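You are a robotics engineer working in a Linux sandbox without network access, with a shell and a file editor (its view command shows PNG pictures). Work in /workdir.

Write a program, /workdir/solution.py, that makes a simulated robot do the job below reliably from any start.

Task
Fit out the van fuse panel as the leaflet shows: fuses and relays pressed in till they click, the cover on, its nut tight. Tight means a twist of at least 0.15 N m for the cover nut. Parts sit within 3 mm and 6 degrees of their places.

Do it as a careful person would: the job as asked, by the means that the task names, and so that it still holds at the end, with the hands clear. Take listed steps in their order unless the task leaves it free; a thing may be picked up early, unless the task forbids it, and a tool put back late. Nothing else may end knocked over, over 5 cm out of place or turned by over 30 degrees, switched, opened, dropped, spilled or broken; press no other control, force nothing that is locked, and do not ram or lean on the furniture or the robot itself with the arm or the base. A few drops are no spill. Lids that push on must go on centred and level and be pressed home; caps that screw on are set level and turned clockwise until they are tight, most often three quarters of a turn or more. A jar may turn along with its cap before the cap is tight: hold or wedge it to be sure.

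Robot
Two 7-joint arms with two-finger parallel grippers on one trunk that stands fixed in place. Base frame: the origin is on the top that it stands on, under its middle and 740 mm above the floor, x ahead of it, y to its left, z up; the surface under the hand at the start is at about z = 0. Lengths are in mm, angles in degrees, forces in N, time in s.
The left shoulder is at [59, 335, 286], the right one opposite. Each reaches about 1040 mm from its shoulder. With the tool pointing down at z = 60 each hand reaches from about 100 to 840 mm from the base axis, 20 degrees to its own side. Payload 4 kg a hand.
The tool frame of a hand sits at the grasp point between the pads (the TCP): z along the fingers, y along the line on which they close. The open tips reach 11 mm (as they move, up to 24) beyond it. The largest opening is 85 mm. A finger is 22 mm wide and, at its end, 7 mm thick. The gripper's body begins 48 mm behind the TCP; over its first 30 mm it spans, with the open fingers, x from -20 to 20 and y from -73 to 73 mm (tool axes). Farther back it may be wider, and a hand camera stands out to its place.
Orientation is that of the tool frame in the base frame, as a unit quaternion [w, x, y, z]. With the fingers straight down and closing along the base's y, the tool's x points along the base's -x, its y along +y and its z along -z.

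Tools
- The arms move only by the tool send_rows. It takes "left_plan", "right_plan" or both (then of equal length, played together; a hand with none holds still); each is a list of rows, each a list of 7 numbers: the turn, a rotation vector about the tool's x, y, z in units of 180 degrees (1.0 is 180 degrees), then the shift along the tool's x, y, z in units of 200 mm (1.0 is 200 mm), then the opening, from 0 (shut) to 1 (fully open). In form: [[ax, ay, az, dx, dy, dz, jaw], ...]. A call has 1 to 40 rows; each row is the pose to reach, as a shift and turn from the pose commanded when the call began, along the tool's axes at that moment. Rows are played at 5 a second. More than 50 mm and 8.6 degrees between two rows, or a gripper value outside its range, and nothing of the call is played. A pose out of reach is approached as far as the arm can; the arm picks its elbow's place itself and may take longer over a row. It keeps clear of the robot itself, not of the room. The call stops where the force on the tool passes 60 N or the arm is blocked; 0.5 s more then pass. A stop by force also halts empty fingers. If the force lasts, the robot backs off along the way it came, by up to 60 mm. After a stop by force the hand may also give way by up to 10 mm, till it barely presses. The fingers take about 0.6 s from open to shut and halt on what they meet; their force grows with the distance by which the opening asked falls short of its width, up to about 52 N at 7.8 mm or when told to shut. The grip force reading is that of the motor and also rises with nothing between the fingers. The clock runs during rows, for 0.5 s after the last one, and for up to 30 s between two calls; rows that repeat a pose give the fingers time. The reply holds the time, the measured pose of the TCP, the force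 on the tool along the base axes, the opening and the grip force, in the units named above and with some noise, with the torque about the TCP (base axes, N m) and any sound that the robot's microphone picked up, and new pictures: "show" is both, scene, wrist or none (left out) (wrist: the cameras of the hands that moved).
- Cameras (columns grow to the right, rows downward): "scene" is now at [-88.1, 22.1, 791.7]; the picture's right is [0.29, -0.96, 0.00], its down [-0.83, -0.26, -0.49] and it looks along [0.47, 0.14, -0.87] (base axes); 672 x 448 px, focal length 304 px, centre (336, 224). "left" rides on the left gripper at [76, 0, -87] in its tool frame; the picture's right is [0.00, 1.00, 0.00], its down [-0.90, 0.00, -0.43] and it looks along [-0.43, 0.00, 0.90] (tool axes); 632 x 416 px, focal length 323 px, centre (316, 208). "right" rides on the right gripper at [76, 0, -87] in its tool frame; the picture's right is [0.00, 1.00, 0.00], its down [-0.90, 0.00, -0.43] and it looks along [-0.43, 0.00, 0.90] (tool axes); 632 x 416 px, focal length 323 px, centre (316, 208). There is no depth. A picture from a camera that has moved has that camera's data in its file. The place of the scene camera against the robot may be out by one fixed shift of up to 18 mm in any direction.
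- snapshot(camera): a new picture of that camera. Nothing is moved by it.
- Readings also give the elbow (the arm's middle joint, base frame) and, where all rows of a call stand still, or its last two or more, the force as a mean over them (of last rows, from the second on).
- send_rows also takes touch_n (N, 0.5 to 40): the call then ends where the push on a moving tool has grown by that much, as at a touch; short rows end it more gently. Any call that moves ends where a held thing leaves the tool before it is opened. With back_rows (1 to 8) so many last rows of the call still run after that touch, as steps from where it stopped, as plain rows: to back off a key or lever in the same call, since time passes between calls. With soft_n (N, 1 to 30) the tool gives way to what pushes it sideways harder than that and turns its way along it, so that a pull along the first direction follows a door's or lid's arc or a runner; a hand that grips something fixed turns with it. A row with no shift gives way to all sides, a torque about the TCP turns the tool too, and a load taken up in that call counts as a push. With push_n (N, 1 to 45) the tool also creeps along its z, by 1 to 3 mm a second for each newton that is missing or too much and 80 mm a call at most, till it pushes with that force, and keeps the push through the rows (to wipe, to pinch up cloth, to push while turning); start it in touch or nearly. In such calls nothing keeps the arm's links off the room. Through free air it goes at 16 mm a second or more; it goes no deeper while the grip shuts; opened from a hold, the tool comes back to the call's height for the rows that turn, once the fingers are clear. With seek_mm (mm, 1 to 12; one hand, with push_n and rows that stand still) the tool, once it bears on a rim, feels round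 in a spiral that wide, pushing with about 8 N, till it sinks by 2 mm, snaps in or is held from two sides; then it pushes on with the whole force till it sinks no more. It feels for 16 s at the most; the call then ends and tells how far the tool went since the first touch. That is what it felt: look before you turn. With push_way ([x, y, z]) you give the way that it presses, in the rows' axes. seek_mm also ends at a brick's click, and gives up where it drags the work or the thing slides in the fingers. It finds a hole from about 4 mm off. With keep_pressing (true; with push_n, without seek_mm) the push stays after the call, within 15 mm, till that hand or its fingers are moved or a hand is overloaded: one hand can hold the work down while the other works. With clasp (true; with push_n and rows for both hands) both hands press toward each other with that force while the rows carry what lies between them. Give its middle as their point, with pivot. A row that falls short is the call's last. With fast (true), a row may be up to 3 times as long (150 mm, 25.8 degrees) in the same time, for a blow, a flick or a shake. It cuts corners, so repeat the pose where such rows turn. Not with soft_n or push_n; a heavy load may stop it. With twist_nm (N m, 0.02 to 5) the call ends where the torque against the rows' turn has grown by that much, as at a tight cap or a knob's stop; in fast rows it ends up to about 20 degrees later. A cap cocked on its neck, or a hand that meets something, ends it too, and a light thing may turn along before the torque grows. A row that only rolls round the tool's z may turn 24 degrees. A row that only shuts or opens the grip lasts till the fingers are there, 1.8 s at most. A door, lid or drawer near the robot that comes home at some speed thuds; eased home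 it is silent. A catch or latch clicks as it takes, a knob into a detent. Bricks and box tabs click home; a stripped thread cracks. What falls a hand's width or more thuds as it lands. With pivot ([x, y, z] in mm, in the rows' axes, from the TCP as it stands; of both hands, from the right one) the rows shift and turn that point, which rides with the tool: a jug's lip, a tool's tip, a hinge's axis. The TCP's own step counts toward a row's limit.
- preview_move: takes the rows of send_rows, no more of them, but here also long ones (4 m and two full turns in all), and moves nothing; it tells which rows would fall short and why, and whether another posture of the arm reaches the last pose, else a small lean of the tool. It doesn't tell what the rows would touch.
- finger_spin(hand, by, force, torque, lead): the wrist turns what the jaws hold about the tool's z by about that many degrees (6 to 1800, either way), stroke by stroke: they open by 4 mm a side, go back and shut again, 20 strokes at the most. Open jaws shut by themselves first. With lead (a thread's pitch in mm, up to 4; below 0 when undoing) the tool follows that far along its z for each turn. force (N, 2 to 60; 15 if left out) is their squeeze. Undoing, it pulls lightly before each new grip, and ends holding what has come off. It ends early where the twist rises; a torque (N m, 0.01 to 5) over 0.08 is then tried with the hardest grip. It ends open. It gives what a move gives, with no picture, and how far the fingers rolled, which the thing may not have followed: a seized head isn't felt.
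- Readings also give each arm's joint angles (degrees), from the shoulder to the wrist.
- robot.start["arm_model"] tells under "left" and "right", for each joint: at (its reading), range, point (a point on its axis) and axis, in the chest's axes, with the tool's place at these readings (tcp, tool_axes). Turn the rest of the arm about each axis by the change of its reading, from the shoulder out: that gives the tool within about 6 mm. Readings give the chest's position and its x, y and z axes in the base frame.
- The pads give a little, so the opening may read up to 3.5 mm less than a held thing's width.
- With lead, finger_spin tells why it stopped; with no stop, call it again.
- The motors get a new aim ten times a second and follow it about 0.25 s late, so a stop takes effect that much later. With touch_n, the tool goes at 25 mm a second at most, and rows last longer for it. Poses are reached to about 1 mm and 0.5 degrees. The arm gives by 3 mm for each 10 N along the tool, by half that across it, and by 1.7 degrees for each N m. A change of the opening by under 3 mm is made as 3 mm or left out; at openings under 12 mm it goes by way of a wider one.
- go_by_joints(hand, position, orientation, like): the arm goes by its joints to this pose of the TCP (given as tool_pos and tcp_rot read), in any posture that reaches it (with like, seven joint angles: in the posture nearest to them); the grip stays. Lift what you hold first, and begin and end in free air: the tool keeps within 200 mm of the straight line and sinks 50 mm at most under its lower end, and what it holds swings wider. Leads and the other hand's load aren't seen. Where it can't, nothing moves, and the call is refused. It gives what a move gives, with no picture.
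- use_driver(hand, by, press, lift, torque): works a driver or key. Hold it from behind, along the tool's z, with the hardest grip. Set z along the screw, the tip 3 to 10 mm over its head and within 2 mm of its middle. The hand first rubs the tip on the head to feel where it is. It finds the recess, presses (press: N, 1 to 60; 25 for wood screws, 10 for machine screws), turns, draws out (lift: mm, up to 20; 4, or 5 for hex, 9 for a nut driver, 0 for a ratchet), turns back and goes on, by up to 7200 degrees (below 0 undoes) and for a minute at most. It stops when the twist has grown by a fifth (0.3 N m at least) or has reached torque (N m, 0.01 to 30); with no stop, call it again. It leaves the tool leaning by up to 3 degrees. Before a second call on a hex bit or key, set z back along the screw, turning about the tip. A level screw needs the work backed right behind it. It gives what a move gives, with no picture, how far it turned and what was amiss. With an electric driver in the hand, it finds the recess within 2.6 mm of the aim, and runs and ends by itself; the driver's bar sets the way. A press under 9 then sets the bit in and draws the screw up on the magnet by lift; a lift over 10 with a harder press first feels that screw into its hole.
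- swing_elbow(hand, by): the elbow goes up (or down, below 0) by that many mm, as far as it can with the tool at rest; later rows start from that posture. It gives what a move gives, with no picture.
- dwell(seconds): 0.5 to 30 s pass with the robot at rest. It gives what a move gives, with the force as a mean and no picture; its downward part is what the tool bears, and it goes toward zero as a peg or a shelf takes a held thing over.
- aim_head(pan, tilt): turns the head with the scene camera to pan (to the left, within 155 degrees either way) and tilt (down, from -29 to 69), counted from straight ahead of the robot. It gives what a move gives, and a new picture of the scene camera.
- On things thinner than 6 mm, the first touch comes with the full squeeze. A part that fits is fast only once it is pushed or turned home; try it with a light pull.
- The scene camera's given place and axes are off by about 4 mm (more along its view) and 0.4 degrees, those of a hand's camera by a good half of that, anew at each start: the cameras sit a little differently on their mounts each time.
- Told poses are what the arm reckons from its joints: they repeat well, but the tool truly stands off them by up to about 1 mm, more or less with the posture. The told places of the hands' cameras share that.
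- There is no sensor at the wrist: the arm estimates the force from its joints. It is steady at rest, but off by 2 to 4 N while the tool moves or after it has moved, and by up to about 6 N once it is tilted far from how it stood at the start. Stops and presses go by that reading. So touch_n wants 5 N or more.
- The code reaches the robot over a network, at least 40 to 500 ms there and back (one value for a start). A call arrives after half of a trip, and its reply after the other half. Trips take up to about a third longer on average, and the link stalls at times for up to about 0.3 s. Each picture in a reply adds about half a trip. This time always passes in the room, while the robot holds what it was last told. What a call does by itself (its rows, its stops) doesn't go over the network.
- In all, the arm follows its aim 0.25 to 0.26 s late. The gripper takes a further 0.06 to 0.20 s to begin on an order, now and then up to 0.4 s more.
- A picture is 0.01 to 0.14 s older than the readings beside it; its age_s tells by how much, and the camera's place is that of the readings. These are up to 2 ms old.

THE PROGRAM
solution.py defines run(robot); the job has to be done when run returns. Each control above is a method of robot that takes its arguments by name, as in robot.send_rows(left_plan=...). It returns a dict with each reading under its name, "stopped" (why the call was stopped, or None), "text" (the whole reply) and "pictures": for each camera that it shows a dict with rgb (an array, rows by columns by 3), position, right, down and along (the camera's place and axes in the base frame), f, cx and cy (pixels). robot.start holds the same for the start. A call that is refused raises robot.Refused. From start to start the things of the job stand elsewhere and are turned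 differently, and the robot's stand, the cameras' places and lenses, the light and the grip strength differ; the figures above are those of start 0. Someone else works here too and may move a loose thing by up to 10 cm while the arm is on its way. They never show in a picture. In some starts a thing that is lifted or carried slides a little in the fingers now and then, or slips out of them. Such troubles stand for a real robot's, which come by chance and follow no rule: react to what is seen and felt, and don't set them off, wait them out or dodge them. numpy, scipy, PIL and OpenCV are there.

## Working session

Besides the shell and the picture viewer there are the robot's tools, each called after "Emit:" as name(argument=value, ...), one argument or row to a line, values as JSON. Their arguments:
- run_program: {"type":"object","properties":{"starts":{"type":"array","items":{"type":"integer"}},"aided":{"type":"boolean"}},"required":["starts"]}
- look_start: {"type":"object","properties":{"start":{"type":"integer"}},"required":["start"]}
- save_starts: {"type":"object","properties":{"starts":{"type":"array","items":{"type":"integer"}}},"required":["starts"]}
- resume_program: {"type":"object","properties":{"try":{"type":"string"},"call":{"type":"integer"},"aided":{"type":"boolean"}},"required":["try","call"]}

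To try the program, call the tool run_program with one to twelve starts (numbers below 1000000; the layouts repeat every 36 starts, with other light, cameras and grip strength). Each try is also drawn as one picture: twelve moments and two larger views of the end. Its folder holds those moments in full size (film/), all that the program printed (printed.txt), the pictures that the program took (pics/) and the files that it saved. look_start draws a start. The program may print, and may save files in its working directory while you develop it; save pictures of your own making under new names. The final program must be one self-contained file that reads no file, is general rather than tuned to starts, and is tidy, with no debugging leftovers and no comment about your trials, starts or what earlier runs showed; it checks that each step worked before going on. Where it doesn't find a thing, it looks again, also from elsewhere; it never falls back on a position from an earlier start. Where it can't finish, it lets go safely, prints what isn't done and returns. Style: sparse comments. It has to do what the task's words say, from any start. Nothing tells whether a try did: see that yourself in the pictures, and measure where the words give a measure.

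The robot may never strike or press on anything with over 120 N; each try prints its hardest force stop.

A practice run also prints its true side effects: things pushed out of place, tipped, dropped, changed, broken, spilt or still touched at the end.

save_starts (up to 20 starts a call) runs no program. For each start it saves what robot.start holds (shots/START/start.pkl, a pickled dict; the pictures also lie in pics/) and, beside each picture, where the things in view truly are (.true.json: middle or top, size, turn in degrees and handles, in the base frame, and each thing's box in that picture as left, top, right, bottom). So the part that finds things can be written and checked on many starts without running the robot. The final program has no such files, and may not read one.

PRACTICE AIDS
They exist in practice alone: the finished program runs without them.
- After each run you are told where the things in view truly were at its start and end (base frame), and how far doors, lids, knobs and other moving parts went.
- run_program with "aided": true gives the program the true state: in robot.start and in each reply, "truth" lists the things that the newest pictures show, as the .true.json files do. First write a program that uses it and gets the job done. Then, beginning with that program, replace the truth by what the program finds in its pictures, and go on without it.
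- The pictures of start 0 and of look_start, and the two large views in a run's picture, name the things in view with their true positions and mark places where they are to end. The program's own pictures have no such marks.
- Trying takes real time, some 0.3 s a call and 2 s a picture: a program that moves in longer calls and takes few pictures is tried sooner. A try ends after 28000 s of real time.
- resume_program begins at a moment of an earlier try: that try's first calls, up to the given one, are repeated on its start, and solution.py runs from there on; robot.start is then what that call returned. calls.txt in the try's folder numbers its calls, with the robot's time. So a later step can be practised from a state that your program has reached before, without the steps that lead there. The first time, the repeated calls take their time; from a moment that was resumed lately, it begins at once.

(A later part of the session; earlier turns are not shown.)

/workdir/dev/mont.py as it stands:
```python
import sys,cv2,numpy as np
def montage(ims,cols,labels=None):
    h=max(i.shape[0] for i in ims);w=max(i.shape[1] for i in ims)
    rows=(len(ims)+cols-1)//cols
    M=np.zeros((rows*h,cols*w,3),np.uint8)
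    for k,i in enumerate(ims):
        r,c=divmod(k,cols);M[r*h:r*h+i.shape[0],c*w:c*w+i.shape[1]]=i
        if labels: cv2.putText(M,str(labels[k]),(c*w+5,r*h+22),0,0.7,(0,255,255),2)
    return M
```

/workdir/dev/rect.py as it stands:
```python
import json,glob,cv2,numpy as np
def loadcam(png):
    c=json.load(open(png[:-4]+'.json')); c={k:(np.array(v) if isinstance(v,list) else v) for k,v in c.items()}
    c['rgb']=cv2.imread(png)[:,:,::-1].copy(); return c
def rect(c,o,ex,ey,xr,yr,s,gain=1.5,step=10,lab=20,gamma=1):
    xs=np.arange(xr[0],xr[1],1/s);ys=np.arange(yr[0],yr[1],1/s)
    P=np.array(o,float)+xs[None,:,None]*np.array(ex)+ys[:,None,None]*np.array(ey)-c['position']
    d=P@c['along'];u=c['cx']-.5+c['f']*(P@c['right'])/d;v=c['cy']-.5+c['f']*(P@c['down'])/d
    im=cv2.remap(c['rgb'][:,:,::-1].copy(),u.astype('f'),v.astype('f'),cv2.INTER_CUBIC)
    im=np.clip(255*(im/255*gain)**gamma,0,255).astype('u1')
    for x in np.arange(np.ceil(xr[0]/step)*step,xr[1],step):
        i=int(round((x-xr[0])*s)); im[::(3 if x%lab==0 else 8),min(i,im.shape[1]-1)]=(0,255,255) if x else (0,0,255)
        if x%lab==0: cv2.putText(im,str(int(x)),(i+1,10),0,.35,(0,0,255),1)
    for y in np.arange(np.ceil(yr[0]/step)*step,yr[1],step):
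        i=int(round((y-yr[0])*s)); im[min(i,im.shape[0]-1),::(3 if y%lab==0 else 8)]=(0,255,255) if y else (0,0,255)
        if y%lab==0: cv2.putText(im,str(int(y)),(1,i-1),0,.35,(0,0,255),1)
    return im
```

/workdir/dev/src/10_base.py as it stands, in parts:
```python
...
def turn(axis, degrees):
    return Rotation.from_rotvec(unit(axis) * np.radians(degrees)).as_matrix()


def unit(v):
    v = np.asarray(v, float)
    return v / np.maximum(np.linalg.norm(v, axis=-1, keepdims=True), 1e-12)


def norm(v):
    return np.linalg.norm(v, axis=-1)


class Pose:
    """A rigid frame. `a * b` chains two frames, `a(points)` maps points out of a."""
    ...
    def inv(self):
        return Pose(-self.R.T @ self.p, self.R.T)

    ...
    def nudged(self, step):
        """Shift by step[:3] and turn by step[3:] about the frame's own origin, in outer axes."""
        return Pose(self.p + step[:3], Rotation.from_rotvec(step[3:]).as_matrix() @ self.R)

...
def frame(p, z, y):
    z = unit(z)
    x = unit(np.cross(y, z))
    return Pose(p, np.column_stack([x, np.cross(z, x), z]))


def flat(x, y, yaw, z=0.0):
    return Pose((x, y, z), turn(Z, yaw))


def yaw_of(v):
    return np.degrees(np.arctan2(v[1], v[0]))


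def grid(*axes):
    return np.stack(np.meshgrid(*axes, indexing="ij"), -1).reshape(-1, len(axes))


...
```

View /workdir/view/a.png

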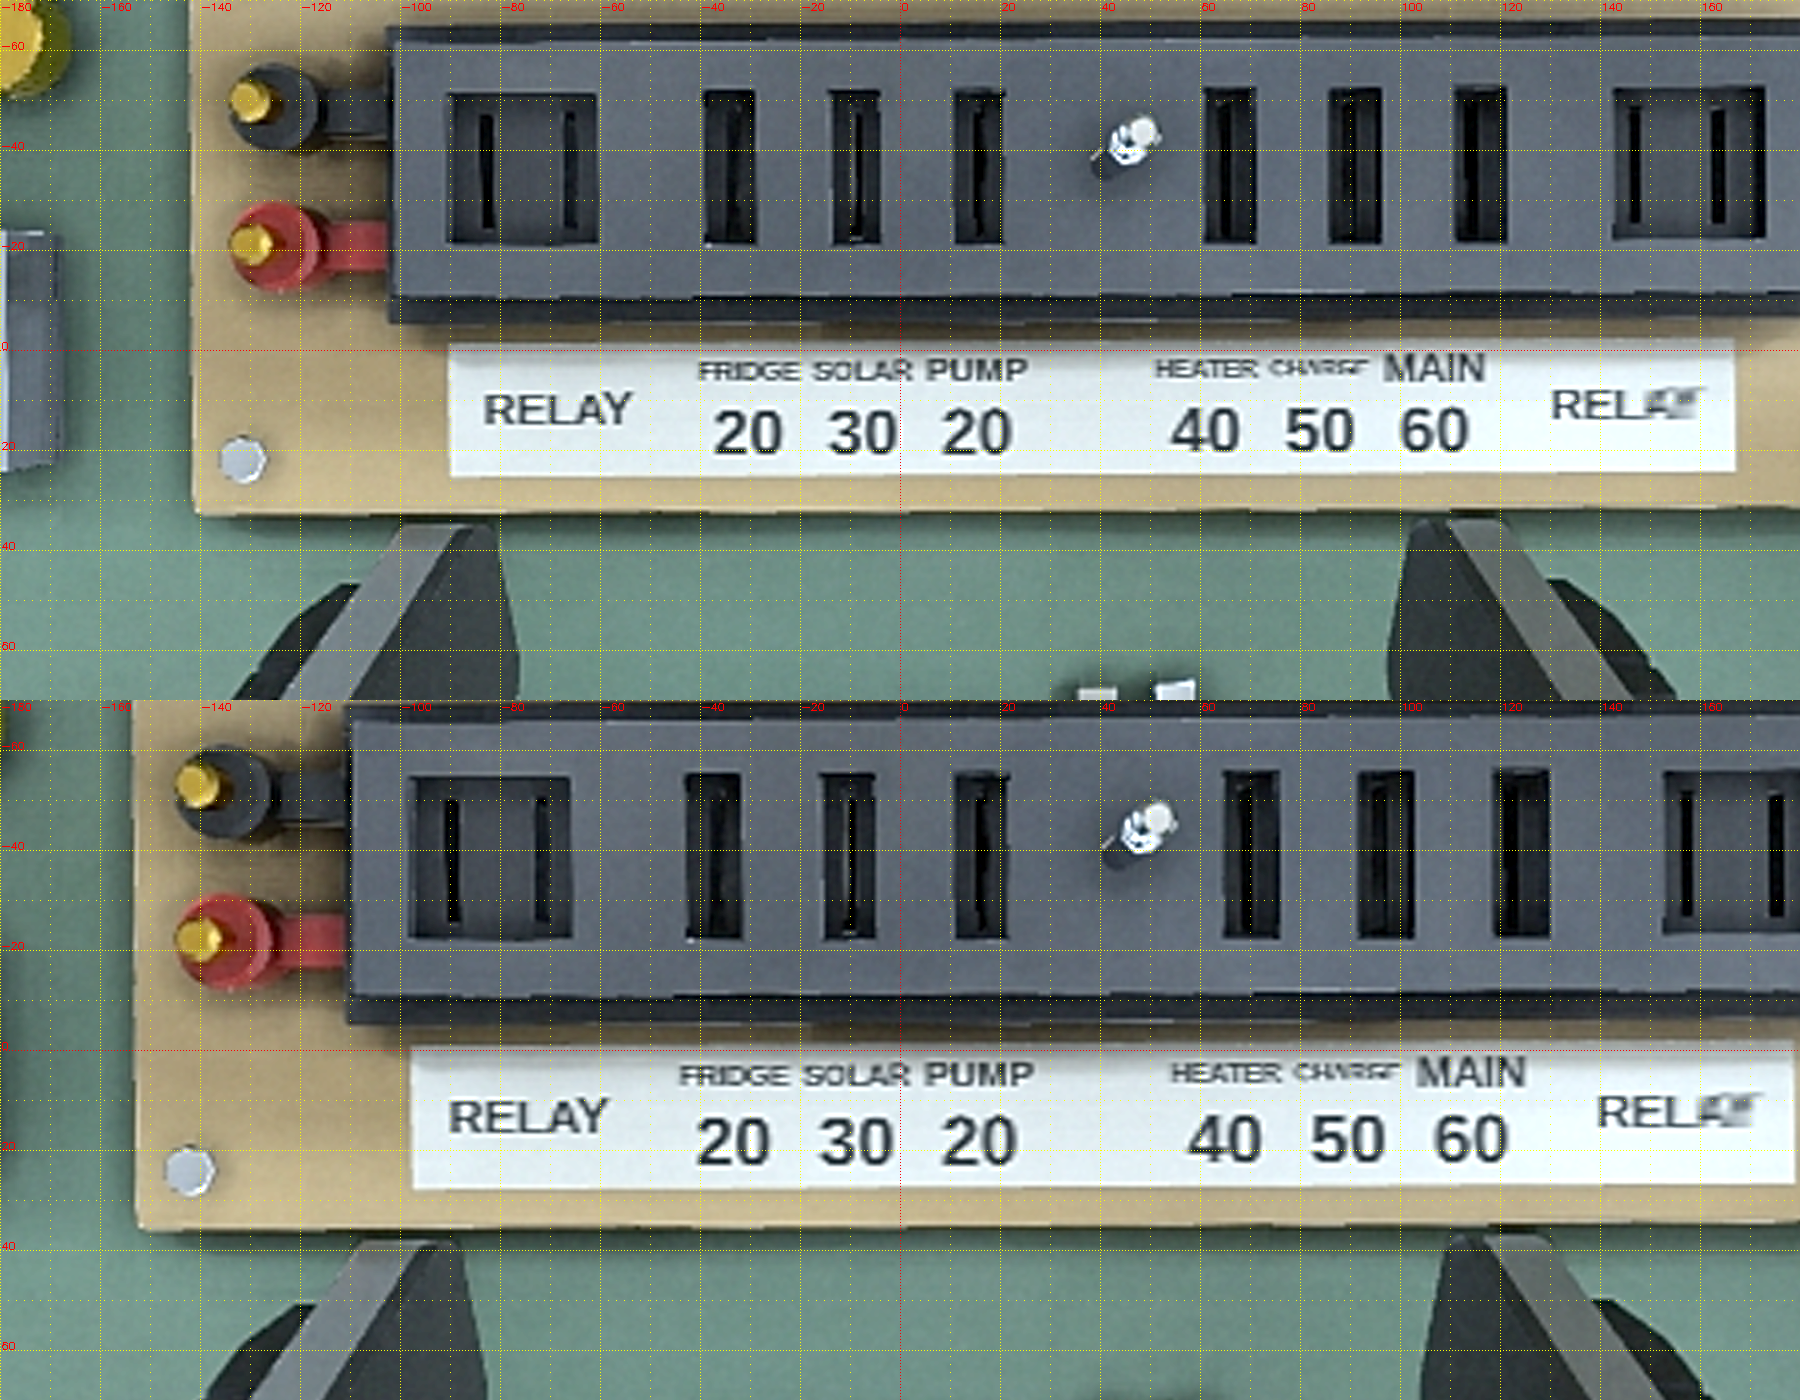

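```bash
cd /workdir/dev; cat > src/20_see.py <<'E'


class Box:
    def __init__(self, low, high):
        low, high = np.array(low, float), np.array(high, float)
        self.middle, self.half = (low + high) / 2, np.abs(high - low) / 2

    def corners(self):
        return self.middle + self.half * grid((-1, 1), (-1, 1), (-1, 1))

    def skin(self, step):
        points = grid(*[np.linspace(-1, 1, int(np.ceil(2 * h / step)) + 1) for h in self.half])
        return self.middle + self.half * points[np.abs(points).max(1) == 1]

    def edges(self):
        for k, s, t in itertools.product(range(3), (-1, 1), (-1, 1)):
            a, b, c = np.roll(np.eye(3), -k, 0)
            middle = self.middle + self.half * (s * b + t * c)
            yield middle - self.half * a, middle + self.half * a, s * b, t * c

    def blocks(self, eye, points, grow=0.0):
        """Whether the box cuts the lines from the eye to the points."""
        way = points - eye
        way = np.where(np.abs(way) < 1e-9, 1e-9, way)
        a, b = (self.middle - self.half - grow - eye) / way, (self.middle + self.half + grow - eye) / way
        enter, leave = np.minimum(a, b).max(-1), np.maximum(a, b).min(-1)
        return (enter < leave) & (enter < 1) & (leave > 0)


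def rectangle(x0, x1, y0, y1, z):
    ring = np.array([(x0, y0, z), (x1, y0, z), (x1, y1, z), (x0, y1, z)], float)
    return [(a, b, Z, Z) for a, b in zip(ring, np.roll(ring, -1, 0))]


def circle(radius, z, sides=24):
    angles = np.linspace(0, 2 * np.pi, sides + 1)
    ring = np.column_stack([radius * np.cos(angles), radius * np.sin(angles), np.full(sides + 1, z)])
    return [(a, b, Z, unit((a + b) * (1, 1, 0))) for a, b in zip(ring, ring[1:])]


class Shape:
    """A rigid thing: points along its edges, each with the two faces that meet there, and boxes that hide them."""

    def __init__(self, edges, solids, step):
        self.solids = solids
        rows = []
        for a, b, one, other in edges:
            count = max(1, int(norm(b - a) / step))
            for s in (np.arange(count) + 0.5) / count:
                rows.append((a + s * (b - a), unit(b - a), one, other))
        self.points, self.along, self.one, self.other = np.array(rows, float).transpose(1, 0, 2)

    def visible(self, eye):
        """Which points the eye sees, and which of all lie on the outline."""
        sight = unit(eye - self.points)
        one, other = (sight * self.one).sum(1), (sight * self.other).sum(1)
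        outline = np.minimum(one, other) < 0.02
        seen = (np.maximum(one, other) > 0.02) & (outline | (np.minimum(one, other) > 0.2))
        for solid in self.solids:
            seen &= ~solid.blocks(eye, self.points + 0.3 * sight, -0.05)
        return seen, outline


class View:
    """One picture. `lens` holds the correction to its camera's told pose; `screens` are things in front of it."""

    def __init__(self, picture, lens, screens=()):
        self.rgb = np.asarray(picture["rgb"], np.float32)
        axes = np.column_stack([picture["right"], picture["down"], picture["along"]])
        self.told = Pose(picture["position"], Rotation.from_matrix(axes).as_matrix())
        self.lens, self.screens = lens, list(screens)
        self.f, self.centre = picture["f"], np.array([picture["cx"], picture["cy"]]) - 0.5
        self.size = np.array(self.rgb.shape[1::-1])
        self.tone = cv2.GaussianBlur(np.sqrt(self.rgb + 8), (0, 0), 0.7)

    @property
    def pose(self):
        return self.told * self.lens.fix

    def pixels(self, local):
        return self.centre + self.f * local[..., :2] / np.maximum(local[..., 2:], 1)

    def project(self, points):
        return self.pixels(self.pose.inv(points))

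    def inside(self, uv, border=3):
        return ((uv > border) & (uv < self.size - 1 - border)).all(-1)

    def on_plane(self, uv, z):
        uv = (np.asarray(uv, float) - self.centre) / self.f
        way = np.concatenate([uv, np.ones_like(uv[..., :1])], -1) @ self.pose.R.T
        return self.pose.p + way * (z - self.pose.p[2]) / np.minimum(way[..., 2:], -1e-3)

    def hidden(self, points, extra=()):
        hidden = np.zeros(points.shape[:-1], bool)
        for pose, boxes, grow in self.screens + list(extra):
            eye, local = pose.inv(self.pose.p), pose.inv(points)
            for box in boxes:
                hidden |= box.blocks(eye, local, grow)
        return hidden

    def match(self, shape, local, reach, extra=()):
        """Seek the shape's edges in the picture, across themselves; `local` is its pose in the camera's frame."""
        seen, outline = shape.visible(local.inv.p)
        uv = self.pixels(local(shape.points))
        index = np.flatnonzero(seen & self.inside(uv, reach + 2))
        index = index[~self.hidden((self.pose * local)(shape.points[index]), extra)]
        uv = uv[index]
        along = unit(self.pixels(local(shape.points[index] + 0.1 * shape.along[index])) - uv)
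        across = along[:, ::-1] * (1, -1)
        steps = np.arange(-reach - 1, reach + 1.01, 0.5)
        lines = uv[:, None] + steps[:, None] * across[:, None]
        profile = sum(sample(self.tone, lines + s * along[:, None]) for s in (-1, 0, 1)) / 3
        slope = norm(profile[:, 2:] - profile[:, :-2])
        before, here, after = slope[:, :-2], slope[:, 1:-1], slope[:, 2:]
        merit = np.sqrt(here) * (here >= before) * (here >= after) * np.exp(-0.7 * (steps[2:-2] / reach) ** 2)
        best = np.arange(len(index)), merit.argmax(1)
        a, b, c = before[best], here[best], after[best]
        offset = steps[2:-2][best[1]] + 0.25 * np.clip((c - a) / np.maximum(2 * b - a - c, 1e-6), -1, 1)
        weight = np.clip((b - 0.08) / 0.4, 0, 1) * (merit[best] > 0) * np.where(outline[index], 1, 0.6)
        return index, across, (uv * across).sum(1) + offset, weight


def sample(image, uv):
    spots = uv.reshape(-1, 2).astype(np.float32)
    count = len(spots)
    spots = np.vstack([spots, np.zeros((256 - count % 256, 2), np.float32)]).reshape(-1, 256, 2)
    values = cv2.remap(image, spots, None, cv2.INTER_LINEAR, borderMode=cv2.BORDER_REPLICATE)
    return values.reshape(-1, *image.shape[2:])[:count].reshape(*uv.shape[:-1], *image.shape[2:])


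class Lens:
    def __init__(self):
        self.fix = Pose()


def align(sights, place, spread, reaches=(6, 4, 3, 2, 2), extra=()):
    """Move shapes onto the edges in pictures.

    sights: (shape, view) pairs. place(x) gives their poses in the cameras' frames; x starts at zero and is
    expected within `spread`. Returns x and the share of the edge points that were found in place.
    """
    spread = np.asarray(spread, float)
    x, share = np.zeros(len(spread)), 0.0
    for reach in reaches:
        found = [view.match(shape, local, reach, extra) for (shape, view), local in zip(sights, place(x))]
        weight = np.concatenate([m[3] for m in found])
        if len(weight) < 8:
            return x, 0.0

        def misfit(x):
            return np.concatenate([(view.pixels(local(shape.points[m[0]])) * m[1]).sum(1) - m[2]
                                   for (shape, view), local, m in zip(sights, place(x), found)])

        error = misfit(x)
        J = np.column_stack([(misfit(x + d) - error) * 1e3 for d in np.diag(spread) / 1e3])
        step = np.zeros(len(x))
        for scale in reach * np.array([0.6, 0.4, 0.3, 0.25]):
            w = weight / (1 + ((error + J @ step) / scale) ** 2) ** 2
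            step = -np.linalg.solve((J.T * w) @ J + np.eye(len(x)), (J.T * w) @ error + x / spread)
        x = x + step * spread
        share = np.mean(np.minimum(2 * weight, 1) * (np.abs(error + J @ step) < 1))
    return x, share
E
cat > dl.py <<'E'
import glob,json,pickle,sys,os
sys.path.insert(0,'/workdir/dev')
from mont import montage
from rect import loadcam,rect
for _f in sorted(glob.glob('/workdir/dev/src/*.py')): exec(compile(open(_f).read(),_f,'exec'))
np.set_printoptions(precision=2,suppress=True,linewidth=200)
def draw(view,items,s=2,gain=1.5,crop=None,col=(0,0,255)):
    im=cv2.resize(np.clip(view.rgb[:,:,::-1]*gain,0,255).astype('u1'),None,fx=s,fy=s,interpolation=cv2.INTER_CUBIC)
    al=[]
    for shape,pose in items:
        seen,_=shape.visible(pose.inv(view.pose.p)); P=pose(shape.points[seen]);P=P[~view.hidden(P)]
        uv=(view.project(P)+.5)*s-.5; al.append(uv)
        for u,v in uv:
            if 0<=u<im.shape[1]-1 and 0<=v<im.shape[0]-1: im[int(round(v)),int(round(u))]=col; im[int(round(v))+0,int(round(u))+(s>2)]=col
    if crop:
        c=np.vstack(al).mean(0).astype(int) if len(np.vstack(al)) else (0,0)
        im=cv2.getRectSubPix(im,(crop,crop),(float(c[0]),float(c[1])))
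    return im
E
cat > m1.py <<'E'
exec(open('/workdir/dev/dl.py').read())
from scipy.optimize import least_squares
L=lambda r,n:loadcam(f'/workdir/runs/{r}_start3/pics/{n}.png')
lens=Lens(); 
mount=Pose([75.6,0,-86.5],np.array([[0,1,0],[-.903,0,-.43],[-.43,0,.903]]).T)
def V(r,n):
    v=View(L(r,n),lens); v.screens=[(v.told*mount.inv,[Box((-12,s*41,-60),(20,s*80,13)) for s in(-1,1)],2)]; return v
views=[V('004',n) for n in('020_left','023_left','025_left','028_left','030_left')]+[V('005',n) for n in('030_left','033_left','036_left','039_left')]
D=dict(pitch=24,rel=108,pw=5.1,pl=15,rw=14.6,rl=14.6,top=40,bx=137,by=25,ledge=30,lx=140,ly=28,board=18,x0=-174,x1=160,y0=-71,y1=48,ax=134,a0=-63,a1=-35,floor=36,sl=10.5,sp=8,sw=1.2)
def edges(d):
    e=[]
    for k in(-3,-2,-1,1,2,3): e+=rectangle(k*d['pitch']-d['pw'],k*d['pitch']+d['pw'],-d['pl'],d['pl'],d['top'])
    for k in(-1,1):
        e+=rectangle(k*d['rel']-d['rw'],k*d['rel']+d['rw'],-d['rl'],d['rl'],d['top'])
        for j in(-1,1): e+=rectangle(k*d['rel']+j*d['sp']-d['sw'],k*d['rel']+j*d['sp']+d['sw'],-d['sl'],d['sl'],d['floor'])
    B=[Box((-d['bx'],-d['by'],d['ledge']),(d['bx'],d['by'],d['top'])),Box((-d['lx'],-d['ly'],d['board']),(d['lx'],d['ly'],d['ledge'])),Box((d['x0'],d['y0'],0),(d['x1'],d['y1'],d['board']))]
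    e+=rectangle(-d['bx'],d['bx'],-d['by'],d['by'],d['top'])+list(B[1].edges())+rectangle(d['x0'],d['x1'],d['y0'],d['y1'],d['board'])+rectangle(-d['ax'],d['ax'],d['a0'],d['a1'],d['board'])
    B[0]=Box((-d['bx'],-d['by'],d['ledge']),(d['bx'],d['by'],d['floor']))
    return e,B+[Box((-d['bx'],s*d['by'],0),(d['bx'],s*d['rl'],d['top'])) for s in(-1,1)]
def pts(d,counts):
    e,_=edges(d); return np.vstack([a+((np.arange(n)+.5)/n)[:,None]*(b-a) for (a,b,_,_),n in zip(e,counts)])
pose=flat(195,-49.7,-90)
keys=list(D)
for reach in(9,7,5,4,3,2,2,2):
    e,B=edges(D); S=Shape(e,B,3); counts=[max(1,int(norm(b-a)/3)) for a,b,_,_ in e]
    M=[v.match(S,v.pose.inv*pose,reach) for v in views]
    def unpack(x):
        d={k:D[k]+x[i] for i,k in enumerate(keys)}; y=x[len(keys):]
        return d,pose.nudged(np.r_[y[0],y[1],0,0,0,y[2]/100]),lens.fix*Pose().nudged(np.r_[y[3:6],y[6:9]/100])
    def res(x):
        d,p,f=unpack(x);P=pts(d,counts)
        return np.concatenate([((v.pixels(((v.told*f).inv*p)(P[m[0]]))*m[1]).sum(1)-m[2])*m[3] for v,m in zip(views,M)]+[x*.3,[30*(d['board']-18)]])
    r=least_squares(res,np.zeros(len(keys)+9),loss='cauchy',f_scale=reach/5,max_nfev=12)
    D,pose,lens.fix=unpack(r.x)
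print({k:round(float(v),2) for k,v in D.items()},pose.p,yaw_of(pose.R[:,0]),lens.fix.p,np.degrees(lens.fix.rotvec),np.median(np.abs(r.fun)))
e,B=edges(D); S=Shape(e,B,3)
for v in views:
    x,sh=align([(S,v)],lambda x:[v.pose.inv*pose.nudged(x)],[3,3,3,.02,.02,.02],(2,2));print(x[:3],np.degrees(x[3:]),round(sh,2))
cv2.imwrite('/workdir/view/a.png',montage([draw(views[i],[(S,pose)],gain=2)[100:] for i in(2,6,7,1)],2)[:,:])
pickle.dump((lens.fix.p,lens.fix.R),open('/workdir/dev/fix3.pkl','wb'))
E
python3 m1.py; python3 -c "
import cv2;a=cv2.imread('/workdir/view/a.png');cv2.imwrite('/workdir/view/a.png',cv2.resize(a,None,fx=.78,fy=.78,interpolation=cv2.INTER_AREA))"
```

```text
{'pitch': 24.0, 'rel': 107.88, 'pw': 5.06, 'pl': 14.99, 'rw': 10.46, 'rl': 14.7, 'top': 33.07, 'bx': 136.33, 'by': 24.5, 'ledge': 32.08, 'lx': 134.43, 'ly': 24.29, 'board': 11.43, 'x0': -174.43, 'x1': 155.53, 'y0': -69.28, 'y1': 37.65, 'ax': 135.05, 'a0': -61.97, 'a1': -33.79, 'floor': 32.9, 'sl': 14.62, 'sp': 10.44, 'sw': -0.0} [195.58 -49.47   0.  ] -89.97115128860196 [-0.14 -0.61  6.51] [-0.13 -0.06  0.25] 0.1544743254343757
[-0.17 -0.49 -0.05] [-0.04  0.58 -0.  ] 0.89
[-0.33  0.04  0.18] [-0.03  0.36 -0.03] 0.85
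[ 0.03 -0.04 -0.2 ] [ 0.02 -0.12  0.03] 0.86
[ 0.02 -0.01 -0.05] [0.03 0.01 0.04] 0.86
[-0.02  0.07 -0.03] [0.07 0.13 0.02] 0.8
[-0.2  -0.78 -0.38] [ 0.12 -0.19 -0.06] 0.31
[ 0.03 -0.15 -0.14] [-0.01  0.27 -0.04] 0.79
[-0.16  0.06  0.06] [ 0.07 -0.25 -0.09] 0.83
[0.17 0.24 0.22] [ 0.08 -0.2  -0.1 ] 0.84
```

View /workdir/view/a.png

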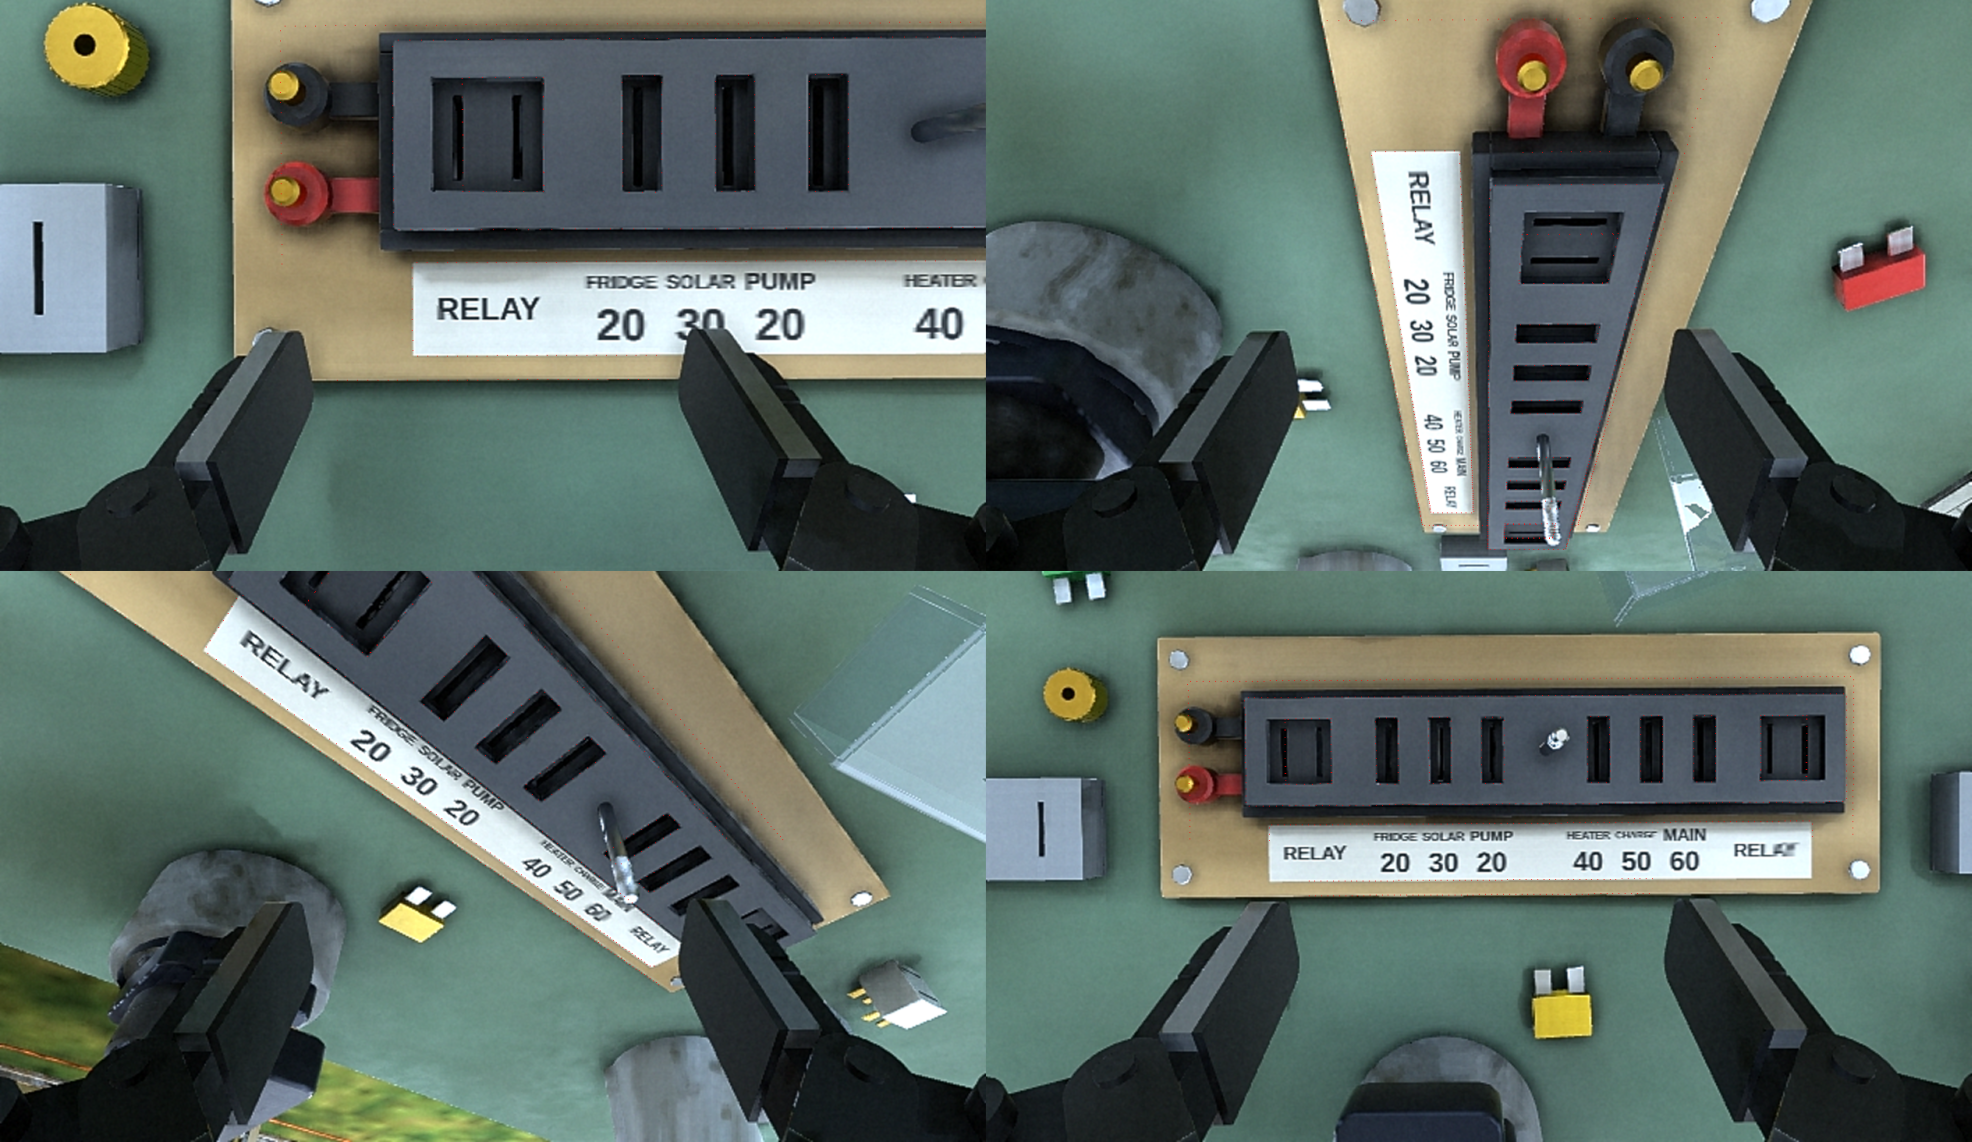

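```bash
cd /workdir/dev; python3 - <<'E'
exec(open('/workdir/dev/dl.py').read())
p,R=pickle.load(open('fix3.pkl','rb'));fix=Pose(p,R)
def LC(r,n):
    c=loadcam(f'/workdir/runs/{r}_start3/pics/{n}.png'); l=Lens();l.fix=fix;P=View(c,l).pose
    c['position']=P.p;c['right'],c['down'],c['along']=P.R.T;return c
def tri(obs):
    A=np.zeros((3,3));b=np.zeros(3)
    for c,(u,v) in obs:
        d=c['along']+c['right']*(u-316)/c['f']+c['down']*(v-208)/c['f'];d/=np.linalg.norm(d)
        M=np.eye(3)-np.outer(d,d);A+=M;b+=M@c['position']
    return np.linalg.solve(A,b).round(1)
o=[195.58,-49.47]
a=LC('004','025_left');b=LC('004','030_left');c=LC('005','033_left');d=LC('005','036_left')
k=dict(gain=2,gamma=.7,step=5,lab=10)
ims=[rect(a,o+[33.1],[0,-1,0],[-1,0,0],(-150,-85),(-40,40),7,**k),rect(c,o+[33.1],[0,-1,0],[-1,0,0],(-150,-85),(-40,40),7,**k),rect(b,o+[33.1],[0,-1,0],[-1,0,0],(85,150),(-40,40),7,**k),
rect(c,[o[0],o[1]+140,0],[1,0,0],[0,0,-1],(-35,35),(-60,20),6.5,**k),
rect(a,o+[11.4],[0,-1,0],[-1,0,0],(-180,-115),(-60,20),7,**k),rect(b,o+[11.4],[0,-1,0],[-1,0,0],(115,180),(-60,20),7,**k),rect(d,[o[0]+28,o[1],0],[0,1,0],[0,0,-1],(30,95),(-60,20),7,**k),rect(d,[o[0],o[1],0],[0,1,0],[0,0,-1],(-30,30),(-90,-10),7,**k)]
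cv2.imwrite('/workdir/view/a.png',montage(ims,4))
E
```

```text
(no output)
```

View /workdir/view/a.png

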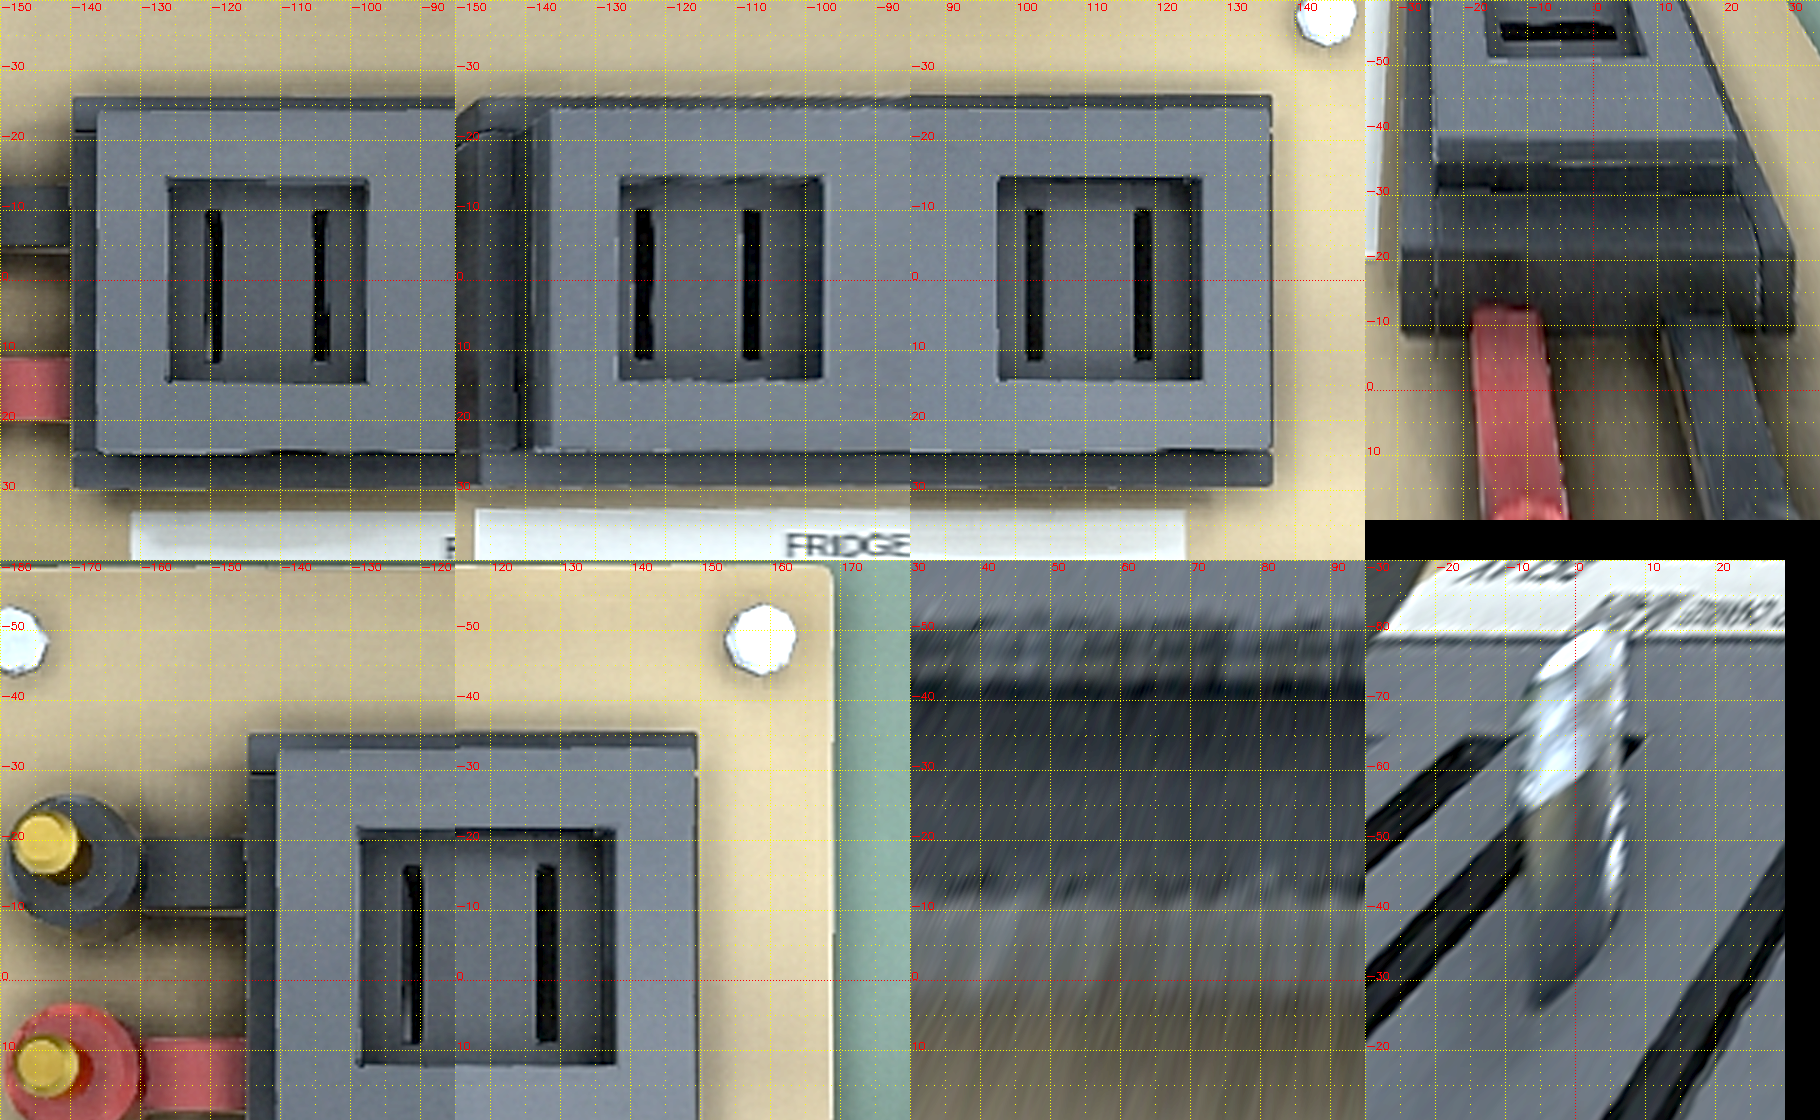

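```bash
cd /workdir/dev; python3 - <<'E'
s=open('m1.py').read()
s=s.replace(s[s.index('D=dict('):s.index('def edges')],"D=dict(pitch=24,rel=112,pw=5.1,pl=15,rw=14.5,rl=14.5,top=33.1,bx=136.3,by=24.5,ledge=24,lx=141,ly=29.5,board=11.4,x0=-188,x1=167,y0=-69.3,y1=59,ax=135,a0=-62,a1=-33.8,floor=30,sl=11,sp=8,sw=1.2)\np,R=pickle.load(open('fix3.pkl','rb'));lens.fix=Pose(p,R)\n")
s=s.replace("pose=flat(195,-49.7,-90)","pose=flat(195.58,-49.47,-90)").replace("(9,7,5,4,3,2,2,2)","(3,3,3,3,2,2,2)").replace("+[x*.3,[30*(d['board']-18)]]","+[x*.1]").replace("pickle.dump","#")
s=s.replace("gain=2)[100:] for i in(2,6,7,1)],2)[:,:])","gain=2,col=(255,0,255))[50:700] for i in(4,6)],2)[:,300:-300])")
open('m1.py','w').write(s+"\npickle.dump((lens.fix.p,lens.fix.R),open('/workdir/dev/fix3b.pkl','wb'))\n")
E
python3 m1.py; python3 - <<'E'
exec(open('/workdir/dev/dl.py').read())
c=loadcam('/workdir/runs/004_start3/pics/025_left.png');im=c['rgb'][:,:,::-1]
c=loadcam('/workdir/runs/005_start3/pics/025_left.png');im2=c['rgb'][:,:,::-1]
def z(im,x0,x1,y0,y1,s=6):
    a=cv2.resize((255*(im[y0:y1,x0:x1]/255*1.5).clip(0,1)**.6).astype('u1'),None,fx=s,fy=s,interpolation=cv2.INTER_CUBIC)
    for x in range((x0+9)//10*10,x1,10): a[::4,(x-x0)*s]=(0,255,255);cv2.putText(a,str(x),((x-x0)*s,10),0,.35,(0,0,255))
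    for y in range((y0+9)//10*10,y1,10): a[(y-y0)*s,::4]=(0,255,255);cv2.putText(a,str(y),(0,(y-y0)*s),0,.35,(0,0,255))
    return a
cv2.imwrite('/workdir/view/b.png',np.hstack([z(im2,100,215,250,385),z(im2,420,535,250,385)]))
E
```

```text
{'pitch': 24.02, 'rel': 112.05, 'pw': 5.07, 'pl': 15.02, 'rw': 14.63, 'rl': 14.67, 'top': 33.12, 'bx': 136.41, 'by': 24.5, 'ledge': 25.1, 'lx': 141.8, 'ly': 29.71, 'board': 10.6, 'x0': -189.88, 'x1': 169.71, 'y0': -69.71, 'y1': 59.81, 'ax': 135.26, 'a0': -62.33, 'a1': -33.93, 'floor': 29.19, 'sl': 11.23, 'sp': 8.0, 'sw': 1.29} [195.69 -49.45   0.  ] -89.95556197464879 [-0.38 -0.57  6.38] [-0.12 -0.01  0.25] 0.16120679653963066
[ 0.   -0.47  0.28] [-0.03 -0.01 -0.04] 0.99
[-0.16  0.02  0.07] [-0.01  0.03 -0.03] 0.98
[ 0.05 -0.09 -0.17] [-0.03 -0.05  0.02] 0.97
[ 0.05  0.03 -0.03] [-0.01 -0.    0.02] 0.97
[ 0.02  0.08 -0.01] [-0.01 -0.01 -0.  ] 0.96
[-0.16  0.12  0.63] [-0.19 -0.1  -0.05] 0.88
[ 0.08 -0.06 -0.08] [-0.03  0.02 -0.01] 0.93
[-0.05  0.01  0.11] [-0.05  0.01  0.02] 0.91
[0.26 0.2  0.39] [-0.07 -0.07  0.01] 0.89
```

View /workdir/view/a.png

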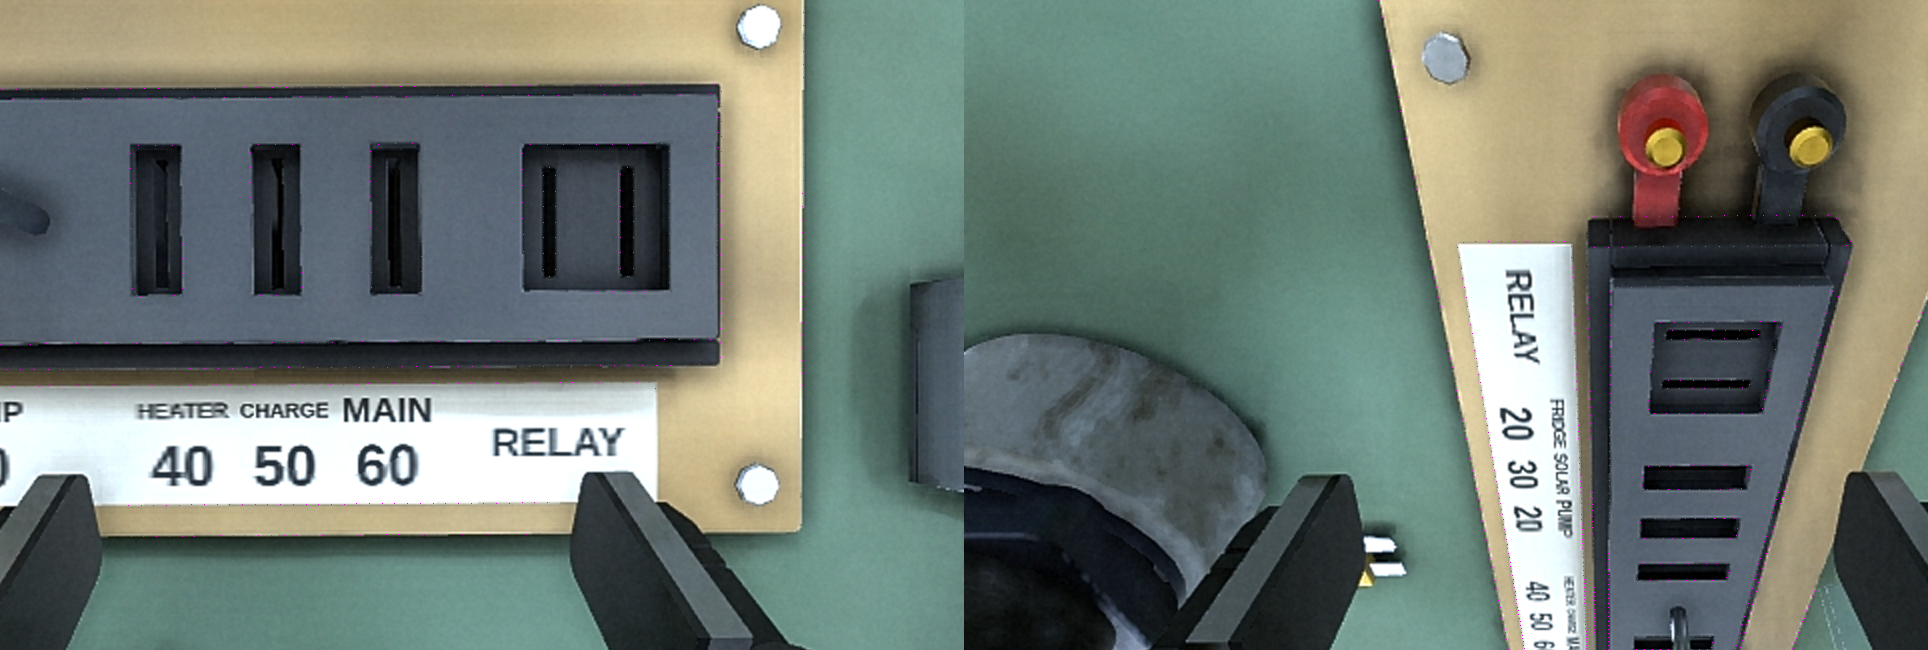

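View /workdir/view/b.png

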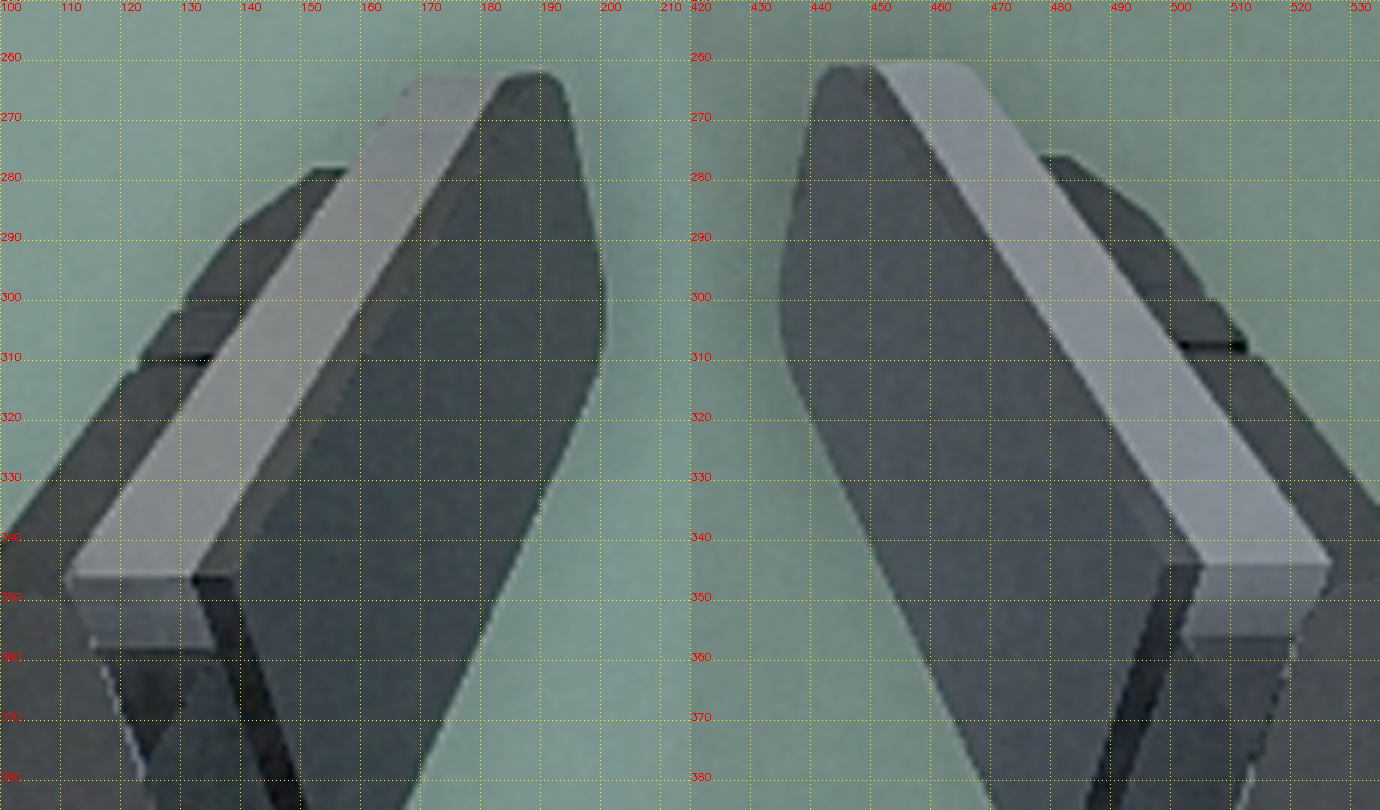

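```bash
cd /workdir/dev; cat > m2.py <<'E'
exec(open('/workdir/dev/dl.py').read())
from scipy.optimize import least_squares
p,R=pickle.load(open('/workdir/dev/fix3b.pkl','rb'));LL=Lens();LL.fix=Pose(p,R);LR=Lens();LR.fix=Pose([0,0,6.4])
def V(r,n): return View(loadcam(f'/workdir/runs/{r}_start3/pics/{n}.png'),LL if 'left' in n else LR)
def fitdims(build,D,pose,views,step,dof=(0,1,5),reaches=(6,4,3,3,2,2),free=False,lens=None):
    keys=list(D); 
    for reach in reaches:
        e,B=build(D); S=Shape(e,B,step); counts=[max(1,int(norm(b-a)/step)) for a,b,_,_ in e]
        poses=pose if isinstance(pose,list) else [pose]*len(views)
        M=[v.match(S,v.pose.inv*p,reach) for v,p in zip(views,poses)]
        def unpack(x):
            d={k:D[k]+x[i] for i,k in enumerate(keys)}; y=np.zeros(6); y[list(dof)]=x[len(keys):]; y[3:]/=20
            return d,[p.nudged(y) for p in poses]
        def res(x):
            d,ps=unpack(x);P=np.vstack([a+((np.arange(n)+.5)/n)[:,None]*(b-a) for (a,b,_,_),n in zip(build(d)[0],counts)])
            return np.concatenate([((v.pixels((v.pose.inv*p)(P[m[0]]))*m[1]).sum(1)-m[2])*m[3] for v,m,p in zip(views,M,ps)]+[x*np.r_[np.full(len(keys),.2 if reach<4 else 3),np.full(len(dof),.05)]])
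        r=least_squares(res,np.zeros(len(keys)+len(dof)),loss='cauchy',f_scale=reach/4,max_nfev=15)
        D,pose=unpack(r.x)
    print({k:round(float(v),2) for k,v in D.items()},pose[0].p,round(yaw_of(pose[0].R[:,2]),1),np.median(np.abs(r.fun)).round(2))
    e,B=build(D);return [draw(v,[(Shape(e,B,step),p)],s=4,crop=400,col=(255,0,255)) for v,p in zip(views,pose)]
def boxes(B): return [e for b in B for e in b.edges()],B
def lying(x,y,z,yaw): # local z toward head, local x up
    return flat(x,y,yaw,z)*Pose(R=turn(Y,-90))
if __name__=='__main__':
    def fuse(d):
        e,B=boxes([Box((-d['t'],-d['w'],0),(d['t'],d['w'],d['h']))])
        for s in(-1,1): e+=[(a[[2,1,0]],b[[2,1,0]],X,-X) for a,b,_,_ in rectangle(-d['b'],0,s*d['i'],s*d['o'],0)]
        return e,B
    D=dict(t=4.5,w=14.5,h=21.6,b=12.7,i=4.1,o=12.1)
    ims=fitdims(fuse,D,lying(326,27,4.5,119)*Pose([0,0,-4.4]),[V('005','025_left'),V('005','027_left'),V('005','033_left')],1.5,(0,1,2,5))
    ims+=fitdims(fuse,D,lying(293,184,4.5,-173)*Pose([0,0,-4.4]),[V('005','030_left'),V('004','023_left')],1.5,(0,1,2,5))[:1]
    def relay(d):
        e,B=boxes([Box((-d['t'],-d['w'],0),(d['t'],d['w'],d['h']))])
        for s in(-1,1):
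            for k in(-1,1): e+=[(a[[2,1,0]],b[[2,1,0]],X,-X) for a,b,_,_ in rectangle(-d['b'],0,s*d['i'],s*d['o'],k*d['x'])]
        return e,B
    D=dict(t=14,w=14,h=25,b=11,i=3.8,o=10.2,x=8)
    ims+=fitdims(relay,D,lying(221,-321,14,-167)*Pose([0,0,-7]),[V('005',n+'_right') for n in('004','006','011')],1.5,(0,1,2,5))
    ims+=fitdims(lambda d:(circle(d['r'],d['h'])+circle(d['i'],d['h'],10)+[(a,b,-Z,m) for a,b,n,m in circle(d['r'],0)],[]),dict(r=12.5,h=14,i=3),flat(227,182,0),[V('005','030_left'),V('004','025_left'),V('004','023_left')],1.5,(0,1))[:1]
    cv2.imwrite('/workdir/view/a.png',montage(ims,4))
E
python3 m2.py
```

```text
{'t': 3.86, 'w': 14.56, 'h': 21.14, 'b': 12.74, 'i': 4.43, 'o': 12.5} [324.48  31.18   4.04] -60.7 0.23
{'t': 4.11, 'w': 14.28, 'h': 20.61, 'b': 12.54, 'i': 4.46, 'o': 12.46} [288.91 184.46   4.33] 7.5 0.13
{'t': 12.89, 'w': 13.25, 'h': 23.7, 'b': 10.71, 'i': 3.67, 'o': 10.36, 'x': 7.62} [ 213.99 -321.52   17.52] 12.6 0.22
{'r': 11.95, 'h': 13.49, 'i': 3.31} [226.98 182.48   0.  ] 0.0 0.31
```

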